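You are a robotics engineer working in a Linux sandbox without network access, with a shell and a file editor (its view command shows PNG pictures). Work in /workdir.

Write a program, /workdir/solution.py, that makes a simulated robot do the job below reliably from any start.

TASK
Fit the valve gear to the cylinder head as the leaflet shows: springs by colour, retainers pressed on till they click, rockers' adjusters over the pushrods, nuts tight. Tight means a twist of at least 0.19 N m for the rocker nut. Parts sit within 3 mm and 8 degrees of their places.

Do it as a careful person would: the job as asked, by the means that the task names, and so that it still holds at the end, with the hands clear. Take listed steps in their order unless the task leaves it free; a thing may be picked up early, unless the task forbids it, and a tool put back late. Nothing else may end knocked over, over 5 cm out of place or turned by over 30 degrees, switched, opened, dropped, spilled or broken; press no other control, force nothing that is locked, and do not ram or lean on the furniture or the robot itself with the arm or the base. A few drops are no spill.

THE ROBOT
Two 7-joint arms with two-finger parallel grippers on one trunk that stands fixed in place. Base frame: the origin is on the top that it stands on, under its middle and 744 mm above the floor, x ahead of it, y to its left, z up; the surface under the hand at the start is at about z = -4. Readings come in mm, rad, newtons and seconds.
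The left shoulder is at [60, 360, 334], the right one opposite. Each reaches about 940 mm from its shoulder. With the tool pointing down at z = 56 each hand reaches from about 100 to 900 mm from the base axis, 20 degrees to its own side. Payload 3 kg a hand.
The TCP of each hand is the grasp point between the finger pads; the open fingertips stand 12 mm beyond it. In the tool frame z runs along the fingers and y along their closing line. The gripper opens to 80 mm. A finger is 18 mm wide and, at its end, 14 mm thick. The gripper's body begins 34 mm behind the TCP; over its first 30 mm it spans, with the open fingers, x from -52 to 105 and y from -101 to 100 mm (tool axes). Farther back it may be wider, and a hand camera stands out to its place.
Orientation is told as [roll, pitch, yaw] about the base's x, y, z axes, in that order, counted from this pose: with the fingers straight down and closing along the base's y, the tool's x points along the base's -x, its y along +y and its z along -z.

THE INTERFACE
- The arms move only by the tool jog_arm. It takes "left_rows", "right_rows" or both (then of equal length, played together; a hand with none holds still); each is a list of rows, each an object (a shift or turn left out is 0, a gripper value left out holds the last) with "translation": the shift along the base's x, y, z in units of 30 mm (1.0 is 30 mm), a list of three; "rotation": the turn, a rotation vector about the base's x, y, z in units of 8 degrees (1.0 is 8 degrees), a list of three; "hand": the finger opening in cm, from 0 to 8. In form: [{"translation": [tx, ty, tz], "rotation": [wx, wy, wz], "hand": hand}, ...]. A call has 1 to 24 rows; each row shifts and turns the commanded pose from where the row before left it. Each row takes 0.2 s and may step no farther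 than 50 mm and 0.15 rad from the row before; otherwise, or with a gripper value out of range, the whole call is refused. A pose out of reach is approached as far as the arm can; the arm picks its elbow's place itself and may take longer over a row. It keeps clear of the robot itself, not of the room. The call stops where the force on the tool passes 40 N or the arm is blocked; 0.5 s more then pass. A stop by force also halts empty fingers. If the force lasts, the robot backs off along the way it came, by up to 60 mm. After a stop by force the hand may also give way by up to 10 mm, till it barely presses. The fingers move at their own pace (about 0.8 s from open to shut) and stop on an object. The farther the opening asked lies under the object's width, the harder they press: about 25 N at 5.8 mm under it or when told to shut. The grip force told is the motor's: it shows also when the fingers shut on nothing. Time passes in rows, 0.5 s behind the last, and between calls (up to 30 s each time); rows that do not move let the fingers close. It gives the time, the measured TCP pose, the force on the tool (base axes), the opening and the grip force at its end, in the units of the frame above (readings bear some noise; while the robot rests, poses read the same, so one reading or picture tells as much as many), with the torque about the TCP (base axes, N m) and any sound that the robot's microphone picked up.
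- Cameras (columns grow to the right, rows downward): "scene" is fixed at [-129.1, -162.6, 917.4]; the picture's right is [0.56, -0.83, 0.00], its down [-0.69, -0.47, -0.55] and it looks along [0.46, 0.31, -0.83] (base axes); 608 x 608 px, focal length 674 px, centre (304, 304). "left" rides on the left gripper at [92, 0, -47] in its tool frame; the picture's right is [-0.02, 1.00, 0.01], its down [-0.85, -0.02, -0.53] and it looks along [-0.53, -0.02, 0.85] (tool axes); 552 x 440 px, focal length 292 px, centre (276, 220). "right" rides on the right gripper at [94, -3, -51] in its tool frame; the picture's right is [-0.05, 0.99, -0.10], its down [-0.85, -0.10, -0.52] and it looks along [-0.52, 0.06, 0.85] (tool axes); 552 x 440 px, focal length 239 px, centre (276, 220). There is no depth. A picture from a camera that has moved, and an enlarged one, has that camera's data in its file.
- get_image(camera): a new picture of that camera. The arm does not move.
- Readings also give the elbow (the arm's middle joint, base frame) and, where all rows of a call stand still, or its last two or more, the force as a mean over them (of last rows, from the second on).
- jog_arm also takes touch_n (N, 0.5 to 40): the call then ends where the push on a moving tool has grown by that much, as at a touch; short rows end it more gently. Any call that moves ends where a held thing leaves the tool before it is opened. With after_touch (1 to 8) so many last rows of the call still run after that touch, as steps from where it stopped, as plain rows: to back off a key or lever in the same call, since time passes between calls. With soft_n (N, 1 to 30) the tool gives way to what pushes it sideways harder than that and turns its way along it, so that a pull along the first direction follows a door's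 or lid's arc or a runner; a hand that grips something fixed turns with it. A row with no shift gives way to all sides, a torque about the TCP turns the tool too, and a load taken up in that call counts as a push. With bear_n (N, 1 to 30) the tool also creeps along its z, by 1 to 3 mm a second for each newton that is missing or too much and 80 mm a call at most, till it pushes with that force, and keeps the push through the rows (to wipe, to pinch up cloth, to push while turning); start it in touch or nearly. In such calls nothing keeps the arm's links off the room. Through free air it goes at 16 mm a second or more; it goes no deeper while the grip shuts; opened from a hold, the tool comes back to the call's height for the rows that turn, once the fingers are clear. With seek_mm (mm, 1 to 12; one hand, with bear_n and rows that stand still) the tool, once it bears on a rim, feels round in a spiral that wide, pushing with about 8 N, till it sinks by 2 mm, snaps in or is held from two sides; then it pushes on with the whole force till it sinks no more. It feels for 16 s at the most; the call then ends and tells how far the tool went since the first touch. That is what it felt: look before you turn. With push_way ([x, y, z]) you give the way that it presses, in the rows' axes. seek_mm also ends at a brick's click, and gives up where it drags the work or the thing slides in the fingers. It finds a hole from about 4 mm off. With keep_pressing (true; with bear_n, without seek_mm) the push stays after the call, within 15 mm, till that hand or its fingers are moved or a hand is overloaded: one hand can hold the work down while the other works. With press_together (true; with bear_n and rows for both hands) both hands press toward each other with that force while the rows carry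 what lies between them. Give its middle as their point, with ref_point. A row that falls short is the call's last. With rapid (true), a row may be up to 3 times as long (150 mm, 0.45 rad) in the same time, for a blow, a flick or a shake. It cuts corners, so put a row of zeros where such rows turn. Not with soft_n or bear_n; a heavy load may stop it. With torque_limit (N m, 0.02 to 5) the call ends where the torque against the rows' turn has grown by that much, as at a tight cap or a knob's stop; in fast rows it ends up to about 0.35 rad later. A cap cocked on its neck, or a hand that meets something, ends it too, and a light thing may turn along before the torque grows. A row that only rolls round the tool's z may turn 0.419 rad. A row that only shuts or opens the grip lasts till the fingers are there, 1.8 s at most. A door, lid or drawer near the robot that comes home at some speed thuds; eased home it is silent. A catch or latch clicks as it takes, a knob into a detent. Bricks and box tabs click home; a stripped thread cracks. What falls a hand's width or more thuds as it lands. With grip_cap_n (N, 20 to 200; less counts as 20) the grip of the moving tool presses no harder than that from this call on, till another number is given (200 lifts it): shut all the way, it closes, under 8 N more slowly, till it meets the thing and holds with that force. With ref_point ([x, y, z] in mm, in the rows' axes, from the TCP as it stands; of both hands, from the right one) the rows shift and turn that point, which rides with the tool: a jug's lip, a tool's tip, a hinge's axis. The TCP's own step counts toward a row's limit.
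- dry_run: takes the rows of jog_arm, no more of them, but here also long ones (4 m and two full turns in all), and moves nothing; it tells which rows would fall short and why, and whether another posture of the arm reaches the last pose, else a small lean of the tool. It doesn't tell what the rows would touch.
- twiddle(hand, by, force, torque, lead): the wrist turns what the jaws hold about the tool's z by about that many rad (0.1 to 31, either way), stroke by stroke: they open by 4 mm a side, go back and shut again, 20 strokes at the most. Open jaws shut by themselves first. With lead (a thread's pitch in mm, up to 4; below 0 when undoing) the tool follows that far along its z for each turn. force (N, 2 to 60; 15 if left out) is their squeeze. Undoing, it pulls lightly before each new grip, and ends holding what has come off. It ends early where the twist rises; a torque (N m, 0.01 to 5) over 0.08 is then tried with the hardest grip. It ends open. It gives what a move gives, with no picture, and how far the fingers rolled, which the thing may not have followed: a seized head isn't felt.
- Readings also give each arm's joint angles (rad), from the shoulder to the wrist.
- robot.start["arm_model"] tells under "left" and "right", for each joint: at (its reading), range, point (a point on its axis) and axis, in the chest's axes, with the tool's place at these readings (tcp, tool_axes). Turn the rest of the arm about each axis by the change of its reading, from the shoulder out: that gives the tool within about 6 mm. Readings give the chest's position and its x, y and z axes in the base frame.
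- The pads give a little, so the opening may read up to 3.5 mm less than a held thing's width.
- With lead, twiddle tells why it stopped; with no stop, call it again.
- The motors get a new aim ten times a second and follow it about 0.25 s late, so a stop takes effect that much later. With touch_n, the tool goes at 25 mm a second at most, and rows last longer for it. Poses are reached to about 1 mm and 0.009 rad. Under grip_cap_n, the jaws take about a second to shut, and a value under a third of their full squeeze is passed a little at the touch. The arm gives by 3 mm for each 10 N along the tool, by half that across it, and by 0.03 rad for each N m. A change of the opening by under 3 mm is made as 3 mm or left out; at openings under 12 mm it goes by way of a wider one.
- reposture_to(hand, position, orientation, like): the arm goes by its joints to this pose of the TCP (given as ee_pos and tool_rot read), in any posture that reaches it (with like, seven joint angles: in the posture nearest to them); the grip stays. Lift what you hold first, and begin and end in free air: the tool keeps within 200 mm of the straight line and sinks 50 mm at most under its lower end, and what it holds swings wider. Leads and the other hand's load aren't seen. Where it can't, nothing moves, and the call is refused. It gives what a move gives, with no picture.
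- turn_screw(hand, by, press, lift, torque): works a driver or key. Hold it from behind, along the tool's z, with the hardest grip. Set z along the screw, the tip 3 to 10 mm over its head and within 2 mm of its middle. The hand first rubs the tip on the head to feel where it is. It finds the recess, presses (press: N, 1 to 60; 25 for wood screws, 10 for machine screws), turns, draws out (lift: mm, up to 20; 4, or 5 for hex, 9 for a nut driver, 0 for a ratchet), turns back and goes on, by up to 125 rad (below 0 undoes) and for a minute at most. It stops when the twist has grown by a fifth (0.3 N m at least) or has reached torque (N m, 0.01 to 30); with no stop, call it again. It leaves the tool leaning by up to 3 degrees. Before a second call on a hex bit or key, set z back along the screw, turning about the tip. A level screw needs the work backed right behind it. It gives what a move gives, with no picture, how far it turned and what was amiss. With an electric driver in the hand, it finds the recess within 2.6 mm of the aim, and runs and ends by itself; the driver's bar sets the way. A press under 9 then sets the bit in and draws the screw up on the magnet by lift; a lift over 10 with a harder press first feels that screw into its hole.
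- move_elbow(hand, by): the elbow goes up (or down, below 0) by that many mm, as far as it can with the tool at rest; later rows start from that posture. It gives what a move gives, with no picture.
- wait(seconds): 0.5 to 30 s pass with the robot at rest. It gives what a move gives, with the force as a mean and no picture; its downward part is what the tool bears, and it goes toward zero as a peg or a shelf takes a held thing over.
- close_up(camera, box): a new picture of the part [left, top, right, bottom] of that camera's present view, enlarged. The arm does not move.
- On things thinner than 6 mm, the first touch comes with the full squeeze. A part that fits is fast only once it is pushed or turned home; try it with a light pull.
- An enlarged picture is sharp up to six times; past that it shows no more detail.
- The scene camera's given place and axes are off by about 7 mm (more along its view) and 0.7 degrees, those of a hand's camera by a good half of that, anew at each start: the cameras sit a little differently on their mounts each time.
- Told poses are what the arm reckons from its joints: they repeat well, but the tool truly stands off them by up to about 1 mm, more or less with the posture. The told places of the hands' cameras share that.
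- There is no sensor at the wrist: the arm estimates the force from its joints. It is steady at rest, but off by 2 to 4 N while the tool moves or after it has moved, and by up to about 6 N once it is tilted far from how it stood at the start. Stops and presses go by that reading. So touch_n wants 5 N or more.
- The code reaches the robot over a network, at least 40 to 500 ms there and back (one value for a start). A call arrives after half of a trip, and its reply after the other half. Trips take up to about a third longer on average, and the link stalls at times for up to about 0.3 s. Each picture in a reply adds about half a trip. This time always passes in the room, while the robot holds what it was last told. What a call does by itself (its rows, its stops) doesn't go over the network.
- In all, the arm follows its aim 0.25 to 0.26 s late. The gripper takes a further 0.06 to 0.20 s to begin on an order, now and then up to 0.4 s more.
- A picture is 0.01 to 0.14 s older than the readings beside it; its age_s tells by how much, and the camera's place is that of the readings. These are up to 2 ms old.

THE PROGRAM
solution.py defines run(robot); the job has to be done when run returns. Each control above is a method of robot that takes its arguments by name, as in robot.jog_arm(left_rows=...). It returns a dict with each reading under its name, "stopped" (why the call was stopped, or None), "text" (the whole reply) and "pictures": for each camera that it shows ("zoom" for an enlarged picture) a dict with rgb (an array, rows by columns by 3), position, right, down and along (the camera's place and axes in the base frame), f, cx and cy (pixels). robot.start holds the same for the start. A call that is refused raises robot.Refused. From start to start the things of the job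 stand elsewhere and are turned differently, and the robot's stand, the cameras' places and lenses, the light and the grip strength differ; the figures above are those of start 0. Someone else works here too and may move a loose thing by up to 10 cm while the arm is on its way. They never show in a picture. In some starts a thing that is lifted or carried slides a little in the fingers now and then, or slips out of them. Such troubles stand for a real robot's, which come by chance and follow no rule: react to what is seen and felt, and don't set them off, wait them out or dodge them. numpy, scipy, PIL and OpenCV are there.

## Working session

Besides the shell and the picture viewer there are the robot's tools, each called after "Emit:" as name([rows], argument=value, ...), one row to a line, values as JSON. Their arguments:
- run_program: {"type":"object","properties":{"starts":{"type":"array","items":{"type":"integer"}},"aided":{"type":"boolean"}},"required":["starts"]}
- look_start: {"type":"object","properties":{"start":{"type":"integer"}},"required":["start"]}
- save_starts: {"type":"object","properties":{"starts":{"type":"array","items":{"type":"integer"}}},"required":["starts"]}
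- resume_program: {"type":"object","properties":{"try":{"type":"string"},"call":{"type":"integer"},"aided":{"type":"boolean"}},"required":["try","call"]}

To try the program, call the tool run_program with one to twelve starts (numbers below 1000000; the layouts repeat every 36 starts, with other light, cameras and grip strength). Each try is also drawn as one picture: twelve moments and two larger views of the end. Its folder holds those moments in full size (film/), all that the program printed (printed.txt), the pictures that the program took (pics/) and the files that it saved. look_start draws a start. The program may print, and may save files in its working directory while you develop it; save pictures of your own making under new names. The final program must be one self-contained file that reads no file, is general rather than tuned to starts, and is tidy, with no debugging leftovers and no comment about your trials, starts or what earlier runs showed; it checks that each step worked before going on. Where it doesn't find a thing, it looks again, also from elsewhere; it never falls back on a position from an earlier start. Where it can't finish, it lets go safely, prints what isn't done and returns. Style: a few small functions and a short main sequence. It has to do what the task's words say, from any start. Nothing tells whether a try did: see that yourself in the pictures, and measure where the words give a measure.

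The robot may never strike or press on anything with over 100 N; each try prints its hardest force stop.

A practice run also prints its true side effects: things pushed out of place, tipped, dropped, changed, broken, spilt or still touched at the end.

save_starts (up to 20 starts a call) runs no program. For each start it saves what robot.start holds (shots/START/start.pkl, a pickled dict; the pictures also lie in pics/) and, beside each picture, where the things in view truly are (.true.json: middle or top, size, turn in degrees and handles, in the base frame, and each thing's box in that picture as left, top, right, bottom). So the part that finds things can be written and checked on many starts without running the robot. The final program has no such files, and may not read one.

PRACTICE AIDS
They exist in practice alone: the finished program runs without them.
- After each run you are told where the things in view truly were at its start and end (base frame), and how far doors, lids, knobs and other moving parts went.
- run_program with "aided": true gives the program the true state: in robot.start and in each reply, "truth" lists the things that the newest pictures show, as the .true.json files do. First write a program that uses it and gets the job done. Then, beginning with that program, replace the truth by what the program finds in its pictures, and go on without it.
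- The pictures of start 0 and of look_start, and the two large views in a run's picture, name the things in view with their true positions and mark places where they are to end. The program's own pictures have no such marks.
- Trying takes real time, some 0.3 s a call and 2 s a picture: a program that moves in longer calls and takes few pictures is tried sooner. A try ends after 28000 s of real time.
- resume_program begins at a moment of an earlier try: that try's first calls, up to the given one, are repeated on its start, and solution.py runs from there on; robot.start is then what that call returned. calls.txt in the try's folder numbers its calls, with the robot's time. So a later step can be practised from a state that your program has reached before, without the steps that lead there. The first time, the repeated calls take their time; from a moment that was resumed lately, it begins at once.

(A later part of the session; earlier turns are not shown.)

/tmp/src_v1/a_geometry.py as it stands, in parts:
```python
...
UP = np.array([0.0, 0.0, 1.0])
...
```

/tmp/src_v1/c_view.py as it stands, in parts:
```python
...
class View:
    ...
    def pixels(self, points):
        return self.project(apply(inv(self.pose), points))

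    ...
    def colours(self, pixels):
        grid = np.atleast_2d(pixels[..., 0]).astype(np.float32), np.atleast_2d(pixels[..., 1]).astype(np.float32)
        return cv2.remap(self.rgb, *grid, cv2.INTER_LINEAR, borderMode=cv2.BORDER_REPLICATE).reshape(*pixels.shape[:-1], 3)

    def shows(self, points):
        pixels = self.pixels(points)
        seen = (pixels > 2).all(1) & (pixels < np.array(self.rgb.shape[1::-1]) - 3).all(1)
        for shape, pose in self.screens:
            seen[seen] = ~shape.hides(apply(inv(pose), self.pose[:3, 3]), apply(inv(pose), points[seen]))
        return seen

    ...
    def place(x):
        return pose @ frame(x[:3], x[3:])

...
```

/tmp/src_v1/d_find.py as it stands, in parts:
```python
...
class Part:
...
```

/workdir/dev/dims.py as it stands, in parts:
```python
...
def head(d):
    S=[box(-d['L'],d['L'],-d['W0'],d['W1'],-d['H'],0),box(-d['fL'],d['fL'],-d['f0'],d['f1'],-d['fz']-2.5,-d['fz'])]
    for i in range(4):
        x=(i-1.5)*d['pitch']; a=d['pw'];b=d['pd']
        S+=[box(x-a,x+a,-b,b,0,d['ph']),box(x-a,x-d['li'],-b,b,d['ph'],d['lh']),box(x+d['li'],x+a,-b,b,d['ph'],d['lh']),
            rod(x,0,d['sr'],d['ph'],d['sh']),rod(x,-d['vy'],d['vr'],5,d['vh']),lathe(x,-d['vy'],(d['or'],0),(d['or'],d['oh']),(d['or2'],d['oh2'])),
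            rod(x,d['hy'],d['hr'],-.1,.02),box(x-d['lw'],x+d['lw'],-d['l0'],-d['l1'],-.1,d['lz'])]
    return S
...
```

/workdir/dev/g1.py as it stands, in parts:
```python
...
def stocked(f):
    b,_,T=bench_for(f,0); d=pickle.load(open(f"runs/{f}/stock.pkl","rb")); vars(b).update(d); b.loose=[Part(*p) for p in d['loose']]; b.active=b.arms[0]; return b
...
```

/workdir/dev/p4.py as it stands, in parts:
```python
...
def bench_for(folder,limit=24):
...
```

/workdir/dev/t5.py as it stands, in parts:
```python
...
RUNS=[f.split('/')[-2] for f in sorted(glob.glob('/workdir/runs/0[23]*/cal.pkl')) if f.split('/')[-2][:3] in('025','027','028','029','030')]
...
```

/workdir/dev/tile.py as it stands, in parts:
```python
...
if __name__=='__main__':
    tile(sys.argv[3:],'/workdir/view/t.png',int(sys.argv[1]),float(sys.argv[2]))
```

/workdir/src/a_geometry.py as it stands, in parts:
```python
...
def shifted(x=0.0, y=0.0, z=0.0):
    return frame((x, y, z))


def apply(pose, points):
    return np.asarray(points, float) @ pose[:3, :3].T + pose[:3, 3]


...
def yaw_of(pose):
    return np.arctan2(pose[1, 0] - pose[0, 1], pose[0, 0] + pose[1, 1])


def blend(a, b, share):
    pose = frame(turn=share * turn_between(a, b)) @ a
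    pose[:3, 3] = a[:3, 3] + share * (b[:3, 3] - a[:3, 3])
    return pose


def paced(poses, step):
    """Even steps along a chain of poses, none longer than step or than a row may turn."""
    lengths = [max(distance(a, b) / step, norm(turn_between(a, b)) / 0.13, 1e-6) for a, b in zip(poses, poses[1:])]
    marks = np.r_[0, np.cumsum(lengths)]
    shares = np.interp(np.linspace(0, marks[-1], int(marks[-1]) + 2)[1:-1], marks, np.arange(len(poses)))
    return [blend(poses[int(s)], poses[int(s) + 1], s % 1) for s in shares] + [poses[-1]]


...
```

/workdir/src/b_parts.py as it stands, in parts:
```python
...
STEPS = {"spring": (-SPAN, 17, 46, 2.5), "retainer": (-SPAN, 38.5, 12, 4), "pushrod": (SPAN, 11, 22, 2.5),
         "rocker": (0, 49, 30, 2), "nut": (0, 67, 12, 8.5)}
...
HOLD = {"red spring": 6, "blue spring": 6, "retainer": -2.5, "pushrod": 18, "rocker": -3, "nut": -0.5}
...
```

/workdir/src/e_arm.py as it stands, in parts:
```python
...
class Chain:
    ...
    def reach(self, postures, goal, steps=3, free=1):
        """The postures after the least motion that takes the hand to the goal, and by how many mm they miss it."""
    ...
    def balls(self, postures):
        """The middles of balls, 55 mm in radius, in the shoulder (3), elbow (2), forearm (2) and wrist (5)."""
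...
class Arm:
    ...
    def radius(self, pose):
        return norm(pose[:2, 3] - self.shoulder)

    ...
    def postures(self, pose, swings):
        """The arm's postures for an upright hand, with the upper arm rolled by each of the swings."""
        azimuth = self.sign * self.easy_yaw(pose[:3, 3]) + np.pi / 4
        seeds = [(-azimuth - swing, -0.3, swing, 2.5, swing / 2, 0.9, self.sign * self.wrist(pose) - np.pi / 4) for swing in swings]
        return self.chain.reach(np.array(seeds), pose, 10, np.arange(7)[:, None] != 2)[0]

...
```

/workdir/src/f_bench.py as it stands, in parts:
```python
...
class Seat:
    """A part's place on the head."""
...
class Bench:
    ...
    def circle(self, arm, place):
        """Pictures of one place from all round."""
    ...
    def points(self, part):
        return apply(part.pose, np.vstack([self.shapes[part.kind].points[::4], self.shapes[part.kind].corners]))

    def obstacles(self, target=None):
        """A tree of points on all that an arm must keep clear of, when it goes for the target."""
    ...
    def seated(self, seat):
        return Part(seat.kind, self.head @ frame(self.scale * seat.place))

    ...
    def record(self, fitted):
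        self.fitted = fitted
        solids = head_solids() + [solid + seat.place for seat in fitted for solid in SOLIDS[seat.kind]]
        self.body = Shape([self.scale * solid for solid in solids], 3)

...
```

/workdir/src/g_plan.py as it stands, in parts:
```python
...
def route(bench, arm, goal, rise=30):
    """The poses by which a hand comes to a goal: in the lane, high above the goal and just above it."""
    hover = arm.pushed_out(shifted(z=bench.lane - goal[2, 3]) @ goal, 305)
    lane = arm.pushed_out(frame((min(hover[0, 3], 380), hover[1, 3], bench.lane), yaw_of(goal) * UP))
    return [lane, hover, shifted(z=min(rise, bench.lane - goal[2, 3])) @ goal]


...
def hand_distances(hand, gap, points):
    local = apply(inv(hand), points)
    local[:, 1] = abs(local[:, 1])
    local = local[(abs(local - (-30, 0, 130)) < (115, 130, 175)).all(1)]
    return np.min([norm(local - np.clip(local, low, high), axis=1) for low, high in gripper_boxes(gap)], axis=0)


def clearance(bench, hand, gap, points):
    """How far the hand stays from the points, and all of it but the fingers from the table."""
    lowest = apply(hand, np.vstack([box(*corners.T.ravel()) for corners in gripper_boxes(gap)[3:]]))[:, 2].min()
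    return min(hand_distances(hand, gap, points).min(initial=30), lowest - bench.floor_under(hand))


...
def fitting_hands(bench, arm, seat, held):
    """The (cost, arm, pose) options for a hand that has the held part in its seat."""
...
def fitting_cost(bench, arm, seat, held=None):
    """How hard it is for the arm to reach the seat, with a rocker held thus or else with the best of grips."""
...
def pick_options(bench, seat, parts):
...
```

```bash
cd /workdir; sleep 200; sed -n '/L24/,$p' /tmp/g1.txt | cut -c1-230; cat dev/p4.py | head -50
```

```text
029_start60 L24 rests 2 swaps 9 swung 4 t36
   rocker 4 TROUBLE [] [] t0.0
030_start61 L25 rests 11 swaps 22 swung 1 t68
030_start62 L26 rests 5 swaps 12 swung 2 t55
   red spring 1 TROUBLE [3.9] [array([331., 200.,  20.,   0.])] t1.0
   blue spring 2 TROUBLE [3.4] [array([337.,   1.,  20.,   0.])] t0.7
   rocker 4 r [ 523. -362.    5.] lean 1.46 tilt 0.63 q3 0.0 gap 36 held [  0.   -0.  -17.4] 2.06 REST [204.  64.  16.] 1.26 [46.7 30.2] t13.5
027_start27 L27 rests 4 swaps 7 swung 6 t41
   rocker 4 TROUBLE [] [] t0.0
030_start64 L28 rests 4 swaps 6 swung 2 t42
030_start65 L29 rests 4 swaps 5 swung 2 t54
   rocker 4 TROUBLE [] [array([ 211.  , -293.  ,    2.  ,    0.02])] t0.5
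030_start66 L30 rests 4 swaps 5 swung 1 t56
030_start67 L31 rests 4 swaps 5 swung 1 t50
   retainer 4 TROUBLE [] [array([308. , -41. ,  11. ,   0.2])] t0.1
   rocker 4 l [ 225. -282.    7.] lean 1.57 tilt 0.15 q3 0.7 gap 34 held [ -6.3  -0.  -17.2] 1.72 REST [204.  58.  24.] 0.92 [51.2 29.2] t12.9
030_start68 L32 rests 5 swaps 11 swung 1 t38
   blue spring 3 l [323. 402.  26.] lean 0.00 tilt 0.15 q3 0.0 gap 34 held [  1.7   0.  -17.4] 0.15 FIT [27.3  7. ] t0.8
   retainer 4 TROUBLE [] [array([  36.  , -267.  ,    1.  ,    1.56])] t0.1
   nut 4 TROUBLE [] [array([166. , 386. ,  13. ,   1.9])] t0.0
from data import *
import os
load_src(globals(),'g')
log=print
cal=pickle.load(open('/workdir/dev/cal.pkl','rb'))
NAMES={'red valve spring':'red spring','blue valve spring':'blue spring','spring retainer':'retainer','rocker nut':'nut','pushrod':'pushrod','rocker arm':'rocker'}
class Dummy: pass
def bench_for(folder,limit=24):
    k=int(folder.split('start')[1])%36; R=records(folder); r=Dummy(); r.start=R[0][3]; b=Bench(r)
    if os.path.exists(f'/workdir/runs/{folder}/cal.pkl'):
        c=pickle.load(open(f'/workdir/runs/{folder}/cal.pkl','rb')); b.head=c['head']; s=c['scale']
        for a in b.arms: a.mount,a.gain=c[a.side]
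    else:
        Hf,s,_,_=cal[k]['left']; b.head=frame(Hf[:3,3],yaw_of(Hf)*UP)
        for a in b.arms: a.mount=cal[k][a.side][2]; a.gain=np.float32(140/cal[k][a.side][3])
    b.scale=s; b.shapes=part_shapes(s); b.record([])
    A={a.side:a for a in b.arms}; V=[]; T=[]
    for n,name,kw,o in R:
        if 'left_ee_pos' in o: last=o
        if name=='get_image' and len(V)<limit:
            h=kw['camera']; V.append(b.corrected(A[h],View(with_rgb(o)['pictures'][h],hand_pose(last,h),last[h+'_finger_gap']))); V[-1].n=n; V[-1].truth=o.get('truth')
        for t in o.get('truth') or []:
            if len(V)<=24 and not any(t['name']==u['name'] and norm(np.subtract(t['centre'],u['centre']))<8 for u in T): T.append(t)
    return b,V,T or truth(k)
if __name__=='__main__':
    for f in sys.argv[1:]:
        print('==',f); b,V,T=bench_for(f); t0=time.time(); log=lambda *a: a[0]=='found' and print('  ',*a); b.take_stock(V[:16]); print('t',round(time.time()-t0),b.colours); used=[]
        pickle.dump({k:getattr(b,k) for k in ('leaflet','cloths','rack','mat','colours')}|dict(loose=[(p.kind,p.pose,p.merit) for p in b.loose]),open(f'/workdir/runs/{f}/stock.pkl','wb'))
        for t in T:
            if t['name'] in NAMES:
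                m=[p for p in b.loose if p.kind==NAMES[t['name']] and norm((p.place-t['centre'])[:2])<6]; used+=m
                if not m or abs(np.degrees(m[0].lean)-t['tilt'])>10: print('BAD',t['name'],t['centre'],t['tilt'],[(p.place,round(np.degrees(p.lean)),round(p.merit,2)) for p in m])
        for p in b.loose:
            if p not in used and (p.kind not in ("nut","retainer") or p.lean>.1 or p.merit<.5): print('EXTRA',p.kind,p.place,round(p.lean,2),round(p.merit,2))
```

```bash
cd /workdir; sleep 45; sed -n '/L33/,$p' /tmp/g1.txt | cut -c1-230; cat > dev/g2.py <<'EOF'
# g2.py layout step station [x y] : why no way
from g1 import *
def clouds(b,target):
    d=dict(FEET=p4.FEET,leaflet=b.leaflet,rack=b.rack,wall=b.wall,head=apply(b.head,b.body.points))
    d.update({f'{p.kind}{p.place[:2].round()}':b.points(p) for p in b.loose if p is not target})
    if target and b.points(target)[:,2].min()<b.board-5: d['mat']=b.mat-1.5*UP
    return d
def why(b,arm,goal,gap,target):
    lane,hover,near=route(b,arm,goal); C=clouds(b,target)
    poses=[goal]+[blend(near,hover,s) for s in (.2,.45,.7,1)]+[blend(hover,lane,.5),lane]
    r=min([(hand_distances(p,gap,c).min(initial=30),k,i) for k,c in C.items() for i,p in enumerate(poses) if len(c)]+[(clearance(b,goal,gap,np.zeros((0,3))),'floor',0)])
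    path,swings=[lane,hover,near,goal],np.array([0,.7,-.7,1.4,-1.4]); steps,misses=[arm.postures(path[0],swings)],[]
    for pose in paced(path,40):
        q,m=arm.chain.reach(steps[-1],pose); steps.append(q); misses.append(m)
    Q=np.vstack(steps); other=[o for o in b.arms if o is not arm][0]; B=arm.chain.balls(Q)
    S=np.array([300*np.minimum(Q-arm.chain.low,arm.chain.high-Q).min(1),norm(B[:,:3,None]-B[:,None,7:],axis=3).min((1,2))-127,norm(B[:,3:,None]-other.chain.balls(other.at_rest)[0],axis=3).min((1,2))-148,OB.query(B[:,3:9],distance_upper_bound=120)[0].min(1)-58,B[...,2].min(1)-b.board-60]).reshape(5,-1,5).min(1)
    S=np.vstack([S,np.where(np.max(misses,0)<1,99,-99)]); k=S.min(0).argmax()
    return min(r[0]-1,(S.min(0)[k]-3)/3),f'{arm.side} z {goal[:3,2]} y {goal[:3,1]} gap {gap:.0f} room {r[0]:.1f} {r[1]} at {r[2]} | swing {swings[k]} {"joint self other obst floor miss".split()[S[:,k].argmin()]} {S[:,k].min():.0f}'
np.set_printoptions(precision=2,suppress=True,linewidth=200)
R={int(f[9:])%36:f for f in RUNS}
for spec in sys.argv[1:]:
    L,step,st,*xy=spec.split(','); b=stocked(R[int(L)]); st=int(st)-1
    done=list(itertools.takewhile(lambda s:s!=(step,st),itertools.product(STEPS,range(4))))
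    mk=lambda s,n:Seat(b.colours[n] if s=='spring' else s,s,n)
    b.record([mk(*d) for d in done]); seat=mk(step,st)
    T=min(b.loose,key=lambda p:norm(p.place[:2]-np.float64(xy))) if xy else None
    b.loose=[p for p in b.loose if p is T or (p.kind.split()[-1] not in [d[0] for d in done] and p.kind!=seat.kind)]; OB=b.obstacles(T)
    print('==',spec,R[int(L)],'head',b.head[:3,3],round(yaw_of(b.head),2),'s',round(b.scale,2),'board',round(b.board),T and T.place,'seat',b.seated(seat).place,[round(a.radius(b.seated(seat).pose)) for a in b.arms])
    if T: O=[(a,h,g) for c,a,h,g,_ in pick_options(b,seat,[T]) if c<np.inf and g-_.width<7]
    else: O=[(a,h,32) for arm in b.arms if fitting_cost(b,arm,seat)<np.inf for c,a,h in fitting_hands(b,arm,seat,Part(seat.kind,shifted(z=-12-HOLD[seat.kind]))) if c<np.inf]; print([fitting_cost(b,arm,seat) for arm in b.arms])
    print(len(O),'options',*[s for _,s in sorted((why(b,*o,T) for o in O),key=lambda w:-w[0])[:5]],sep='\n  ')
EOF
export OMP_NUM_THREADS=1 OPENBLAS_NUM_THREADS=1; python3 dev/g2.py 1,rocker,4,407,150 3,spring,3 3,spring,4 4,rocker,4,176,-234 11,spring,4 11,retainer,4,208,272 13,spring,3,293,392 14,retainer,4,206,248 26,spring,1 29,rocker,4,211,-293 31,retainer,4,308,-41
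```

```text
030_start69 L33 rests 3 swaps 8 swung 2 t51
   rocker 4 TROUBLE [] [array([ 220.  , -384.  ,    1.  ,    0.09])] t0.3
030_start70 L34 rests 5 swaps 5 swung 0 t42
   rocker 4 r [216. 166.  18.] lean 0.00 tilt 0.00 q3 0.0 gap 30 held [ 0.   0.  -9.2] 0.00 REST [216. 166.  18.] 0.00 [12.9  3.6] t4.5
   rocker 4 r [216. 166.  18.] lean 0.00 tilt 0.00 q3 0.0 gap 30 held [-0.   0.  -9.2] 0.00 REST [216. 166.  18.] 0.00 [12.9  3.6] t4.4
   rocker 4 r [216. 166.  18.] lean 0.00 tilt 0.00 q3 0.0 gap 30 held [ 0.   0.  -9.2] 0.00 REST [216. 166.  18.] 0.00 [12.9  3.6] t4.4
030_start71 L35 rests 3 swaps 6 swung 3 t36
== 1,rocker,4,407,150 027_start1 head [297.44 130.59  52.11] -1.61 s 1.03 board 5 [406.94 149.99  14.  ] seat [294.42  50.55 102.43] [388, 473]
196
  options
  left z [-0.   -0.03  1.  ] y [-0.07 -1.   -0.03] gap 31 room 0.8 head at 0 | swing 0.0 obst 48
  right z [-0.   -0.03  1.  ] y [-0.07 -1.   -0.03] gap 31 room 0.8 head at 0 | swing 0.7 obst 58
  left z [-0.   -0.03  1.  ] y [-0.07 -1.   -0.03] gap 31 room 0.1 head at 0 | swing 0.0 obst 48
  right z [-0.   -0.03  1.  ] y [-0.07 -1.   -0.03] gap 31 room 0.1 head at 0 | swing 0.7 obst 58
  left z [0.02 0.29 0.96] y [ 1.   -0.07  0.  ] gap 27 room 0.0 head at 0 | swing 0.0 joint 83
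== 3,spring,3 025_start39 head [283.3   93.03  55.52] -0.45 s 0.99 board 10 None seat [292.71  53.37  72.33] [385, 474]
[np.float64(0.5671517675867542), np.float64(0.5705788558877737)]
42
  options
  right z [0. 0. 1.] y [-0.9   0.43  0.  ] gap 32 room 6.8 head at 0 | swing 0.0 miss 99
  left z [0. 0. 1.] y [-0.56  0.83  0.  ] gap 32 room 0.6 head at 0 | swing 0.0 joint 78
  left z [0. 0. 1.] y [-0.76  0.65  0.  ] gap 32 room 0.6 head at 0 | swing 0.0 joint 78
  right z [0. 0. 1.] y [-0.56  0.83  0.  ] gap 32 room 0.6 head at 0 | swing 0.0 miss 99
  right z [0. 0. 1.] y [-0.76  0.65  0.  ] gap 32 room 0.6 head at 0 | swing 0.0 miss 99
== 3,spring,4 025_start39 head [283.3   93.03  55.52] -0.45 s 0.99 board 10 None seat [339.02  31.04  72.33] [431, 480]
[np.float64(0.531739496695258), np.float64(0.5500698475214002)]
42
  options
  right z [0. 0. 1.] y [-0.9   0.43  0.  ] gap 32 room 6.8 head at 0 | swing 0.0 miss 99
  right z [0. 0. 1.] y [-0.98  0.19  0.  ] gap 32 room 5.7 head at 0 | swing 0.0 miss 99
  right z [0. 0. 1.] y [-1.   -0.07  0.  ] gap 32 room 0.6 head at 0 | swing 0.0 miss 99
  left z [0. 0. 1.] y [-0.56  0.83  0.  ] gap 32 room 0.6 head at 0 | swing 0.0 miss 99
  left z [0. 0. 1.] y [-0.76  0.65  0.  ] gap 32 room 0.6 head at 0 | swing 0.0 miss 99
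== 4,rocker,4,176,-234 028_start40 head [291.78  71.39  53.61] -1.6 s 0.98 board 9 [ 175.6  -233.75    7.2 ] seat [289.91  -4.71 101.44] [431, 423]
211
  options
  right z [-0.07  0.56  0.83] y [-0.99 -0.12  0.  ] gap 30 room 0.0 mat at 0 | swing 0.0 joint 3
  right z [-0.08  0.64  0.76] y [-0.99 -0.12  0.  ] gap 30 room 0.0 mat at 0 | swing 0.0 joint 21
  right z [-0.08  0.71  0.7 ] y [-0.99 -0.12  0.  ] gap 30 room 0.0 mat at 0 | swing -0.7 joint 36
  right z [-0.09  0.76  0.64] y [-0.99 -0.12  0.  ] gap 30 room 0.0 mat at 0 | swing -0.7 obst 32
  left z [0.56 0.07 0.83] y [-0.12  0.99 -0.01] gap 29 room 0.0 mat at 0 | swing 0.0 other 1
== 11,spring,4 028_start47 head [260.71 109.53  60.11] -1.57 s 1.07 board 11 None seat [226.53  26.2   78.27] [373, 421]
[np.float64(0.7234527156392762), np.float64(0.6664681423745573)]
42
  options
  left z [0. 0. 1.] y [-0.  1.  0.] gap 32 room 5.4 head at 0 | swing -0.7 joint 68
  left z [0. 0. 1.] y [-0.26  0.97  0.  ] gap 32 room 5.4 head at 0 | swing 0.7 joint 68
  right z [0. 0. 1.] y [-0.  1.  0.] gap 32 room 5.4 head at 0 | swing 0.0 miss 99
  right z [0. 0. 1.] y [-0.26  0.97  0.  ] gap 32 room 5.4 head at 0 | swing 0.0 miss 99
  left z [0. 0. 1.] y [-0.5   0.87  0.  ] gap 32 room 1.5 head at 0 | swing 0.7 joint 68
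== 11,retainer,4,208,272 028_start47 head [260.71 109.53  60.11] -1.57 s 1.07 board 11 [208.49 271.92  15.31] seat [226.53  26.2  101.24] [373, 421]
305
  options
  right z [-0.   -0.15  0.99] y [ 1. -0.  0.] gap 32 room 0.1 head at 0 | swing 0.0 other 4
  right z [0.3  0.   0.96] y [0. 1. 0.] gap 32 room 0.0 head at 0 | swing 0.0 other 6
  right z [0.15 0.   0.99] y [0. 1. 0.] gap 32 room 0.0 head at 0 | swing 0.7 other 5
  left z [0.43 0.   0.9 ] y [0. 1. 0.] gap 32 room 0.0 head at 0 | swing 1.4 joint 14
  right z [0.43 0.   0.9 ] y [0. 1. 0.] gap 32 room 0.0 head at 0 | swing 1.4 other 6
== 13,spring,3,293,392 028_start49 head [253.03 142.99  50.84] -1.34 s 1.01 board 4 [293.34 392.15  21.96] seat [227.52 110.19  67.97] [301, 499]
164
  options
  left z [0.3  0.   0.96] y [0. 1. 0.] gap 30 room 0.0 pushrod[333. 476.] at 0 | swing 0.0 joint 7
  left z [0.43 0.   0.9 ] y [0. 1. 0.] gap 30 room 0.0 pushrod[333. 476.] at 0 | swing 0.0 joint 29
  left z [0.56 0.   0.83] y [0. 1. 0.] gap 30 room 0.0 pushrod[333. 476.] at 0 | swing -0.7 joint 36
  left z [0.64 0.   0.76] y [0. 1. 0.] gap 30 room 0.0 pushrod[333. 476.] at 0 | swing -0.7 joint 36
  left z [0.72 0.   0.7 ] y [0. 1. 0.] gap 30 room 0.0 pushrod[333. 476.] at 0 | swing -0.7 joint 36
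== 14,retainer,4,206,248 028_start50 head [297.92 138.35  54.76] -1.76 s 0.97 board 10 [206.01 248.13   9.42] seat [253.01  70.03  92.1 ] [348, 471]
31
  options
  right z [0. 0. 1.] y [0.15 0.99 0.  ] gap 30 room 5.5 mat at 0 | swing 0.7 other 1
  right z [ 0.29 -0.04  0.96] y [0.15 0.99 0.  ] gap 30 room 0.0 head at 0 | swing 0.7 other 3
  right z [ 0.15 -0.02  0.99] y [0.15 0.99 0.  ] gap 30 room 0.0 head at 0 | swing 0.7 other 3
  right z [ 0.43 -0.07  0.9 ] y [0.15 0.99 0.  ] gap 30 room 0.0 head at 0 | swing 0.0 other 4
  left z [ 0.56 -0.09  0.83] y [0.15 0.99 0.  ] gap 30 room 0.0 head at 0 | swing 0.0 joint 21
== 26,spring,1 030_start62 head [ 323.42 -123.8    49.69] -2.81 s 1.01 board 3 None seat [387.46 -67.76  66.85] [539, 439]
[np.float64(0.5420589779878291), np.float64(0.5204195887371457)]
42
  options
  left z [0. 0. 1.] y [0.95 0.32 0.  ] gap 32 room 7.3 head at 0 | swing 0.0 miss 99
  left z [0. 0. 1.] y [1.   0.07 0.  ] gap 32 room 6.2 head at 0 | swing 0.0 miss 99
  left z [0. 0. 1.] y [ 0.98 -0.19  0.  ] gap 32 room 0.8 head at 0 | swing 0.0 miss 99
  left z [0. 0. 1.] y [ 0.32 -0.95  0.  ] gap 32 room 0.0 head at 0 | swing 0.0 miss 99
  left z [0. 0. 1.] y [ 0.56 -0.83  0.  ] gap 32 room 0.0 head at 0 | swing 0.0 miss 99
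== 29,rocker,4,211,-293 030_start65 head [333.57 -64.15  49.48] 0.26 s 0.97 board 5 [ 210.56 -292.72    1.55] seat [406.49 -44.51  96.91] [533, 469]
146
  options
  left z [0. 0. 1.] y [0.99 0.16 0.  ] gap 26 room 0.0 FEET at 0 | swing 1.4 other 1
  left z [0. 0. 1.] y [-0.99 -0.16  0.  ] gap 26 room 0.0 FEET at 0 | swing 1.4 other 1
  right z [-0.1   0.64  0.76] y [-0.99 -0.16  0.  ] gap 26 room 0.0 mat at 0 | swing 0.0 joint 1
  right z [-0.11  0.71  0.7 ] y [-0.99 -0.16  0.  ] gap 26 room 0.0 mat at 0 | swing 0.0 joint 18
  right z [-0.12  0.75  0.64] y [-0.99 -0.16  0.  ] gap 26 room 0.0 mat at 0 | swing 0.0 joint 27
== 31,retainer,4,308,-41 030_start67 head [ 337.91 -179.07   53.8 ] -1.3 s 0.93 board 11 [307.73 -40.54  11.31] seat [ 328.43 -256.83   89.57] [673, 288]
24
  options
  right z [ 0.04 -0.29  0.96] y [-0.99 -0.14  0.  ] gap 29 room 0.0 head at 0 | swing 0.0 joint 68
  right z [0. 0. 1.] y [-0.99 -0.14  0.  ] gap 29 room 0.0 head at 0 | swing -0.7 joint 97
  right z [ 0.02 -0.15  0.99] y [-0.99 -0.14  0.  ] gap 29 room 0.0 head at 0 | swing 0.0 joint 80
  right z [-0.04  0.29  0.96] y [-0.99 -0.14  0.  ] gap 29 room 0.0 head at 0 | swing 0.7 floor 93
  right z [-0.02  0.15  0.99] y [-0.99 -0.14  0.  ] gap 29 room 0.0 head at 0 | swing 0.7 floor 98
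```

```bash
cd /workdir; cat > dev/g3.py <<'EOF'
# g3.py layout,x,y ... : top view crops with mat / leaflet foot points
from g1 import *
R={int(f[9:])%36:f for f in RUNS}; tiles=[]
for spec in sys.argv[1:]:
    L,x,y=spec.split(','); f=R[int(L)]; b=stocked(f); V=bench_for(f,24)[1]; c=np.array([float(x),float(y),b.board])
    g=np.mgrid[-130:130:0.7,-130:130:0.7]; P=np.stack([c[0]-g[0],c[1]-g[1],c[2]+0*g[0]],-1)
    def score(v):
        px=v.pixels(P[::20,::20].reshape(-1,3)); ok=((px>0)&(px<(551,439))).all(1); px=np.int32(px[ok]); return v.unhanded[px[:,1],px[:,0]].sum()/len(ok)*v.shows(c[None]+5*UP)[0]-norm(v.pose[:2,3]-c[:2])/400
    v=max(V,key=score); im=np.ascontiguousarray(np.clip(v.colours(v.pixels(P)),0,255).astype(np.uint8))
    def dots(Q,col):
        for q in Q: 
            r,k=int((c[0]-q[0]+130)/.7),int((c[1]-q[1]+130)/.7)
            if 0<=r<len(im)-1 and 0<=k<len(im)-1: im[r:r+2,k:k+2]=col
    dots(b.mat,(255,255,0)); dots(b.leaflet[b.leaflet[:,2]<b.board+5],(255,0,0)); dots(b.leaflet[abs(b.leaflet[:,2]-b.board-80)<6]+(0,3,0),(0,0,255)); dots(b.rack,(255,0,255)); dots(b.wall,(0,255,255))
    cv2.circle(im,(186,186),30,(255,255,255),1); cv2.putText(im,spec,(3,14),0,.5,(255,255,255),2); tiles.append(im)
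while len(tiles)%4: tiles.append(0*im)
cv2.imwrite('/workdir/view/t.png',np.vstack([np.hstack(tiles[i:i+4]) for i in range(0,len(tiles),4)])[...,::-1])
EOF
export OMP_NUM_THREADS=1 OPENBLAS_NUM_THREADS=1; python3 dev/g3.py 1,407,150 4,176,-234 11,208,272 13,293,392 14,206,248 29,211,-293 31,308,-41 33,220,-384
```

```text
(no output)
```

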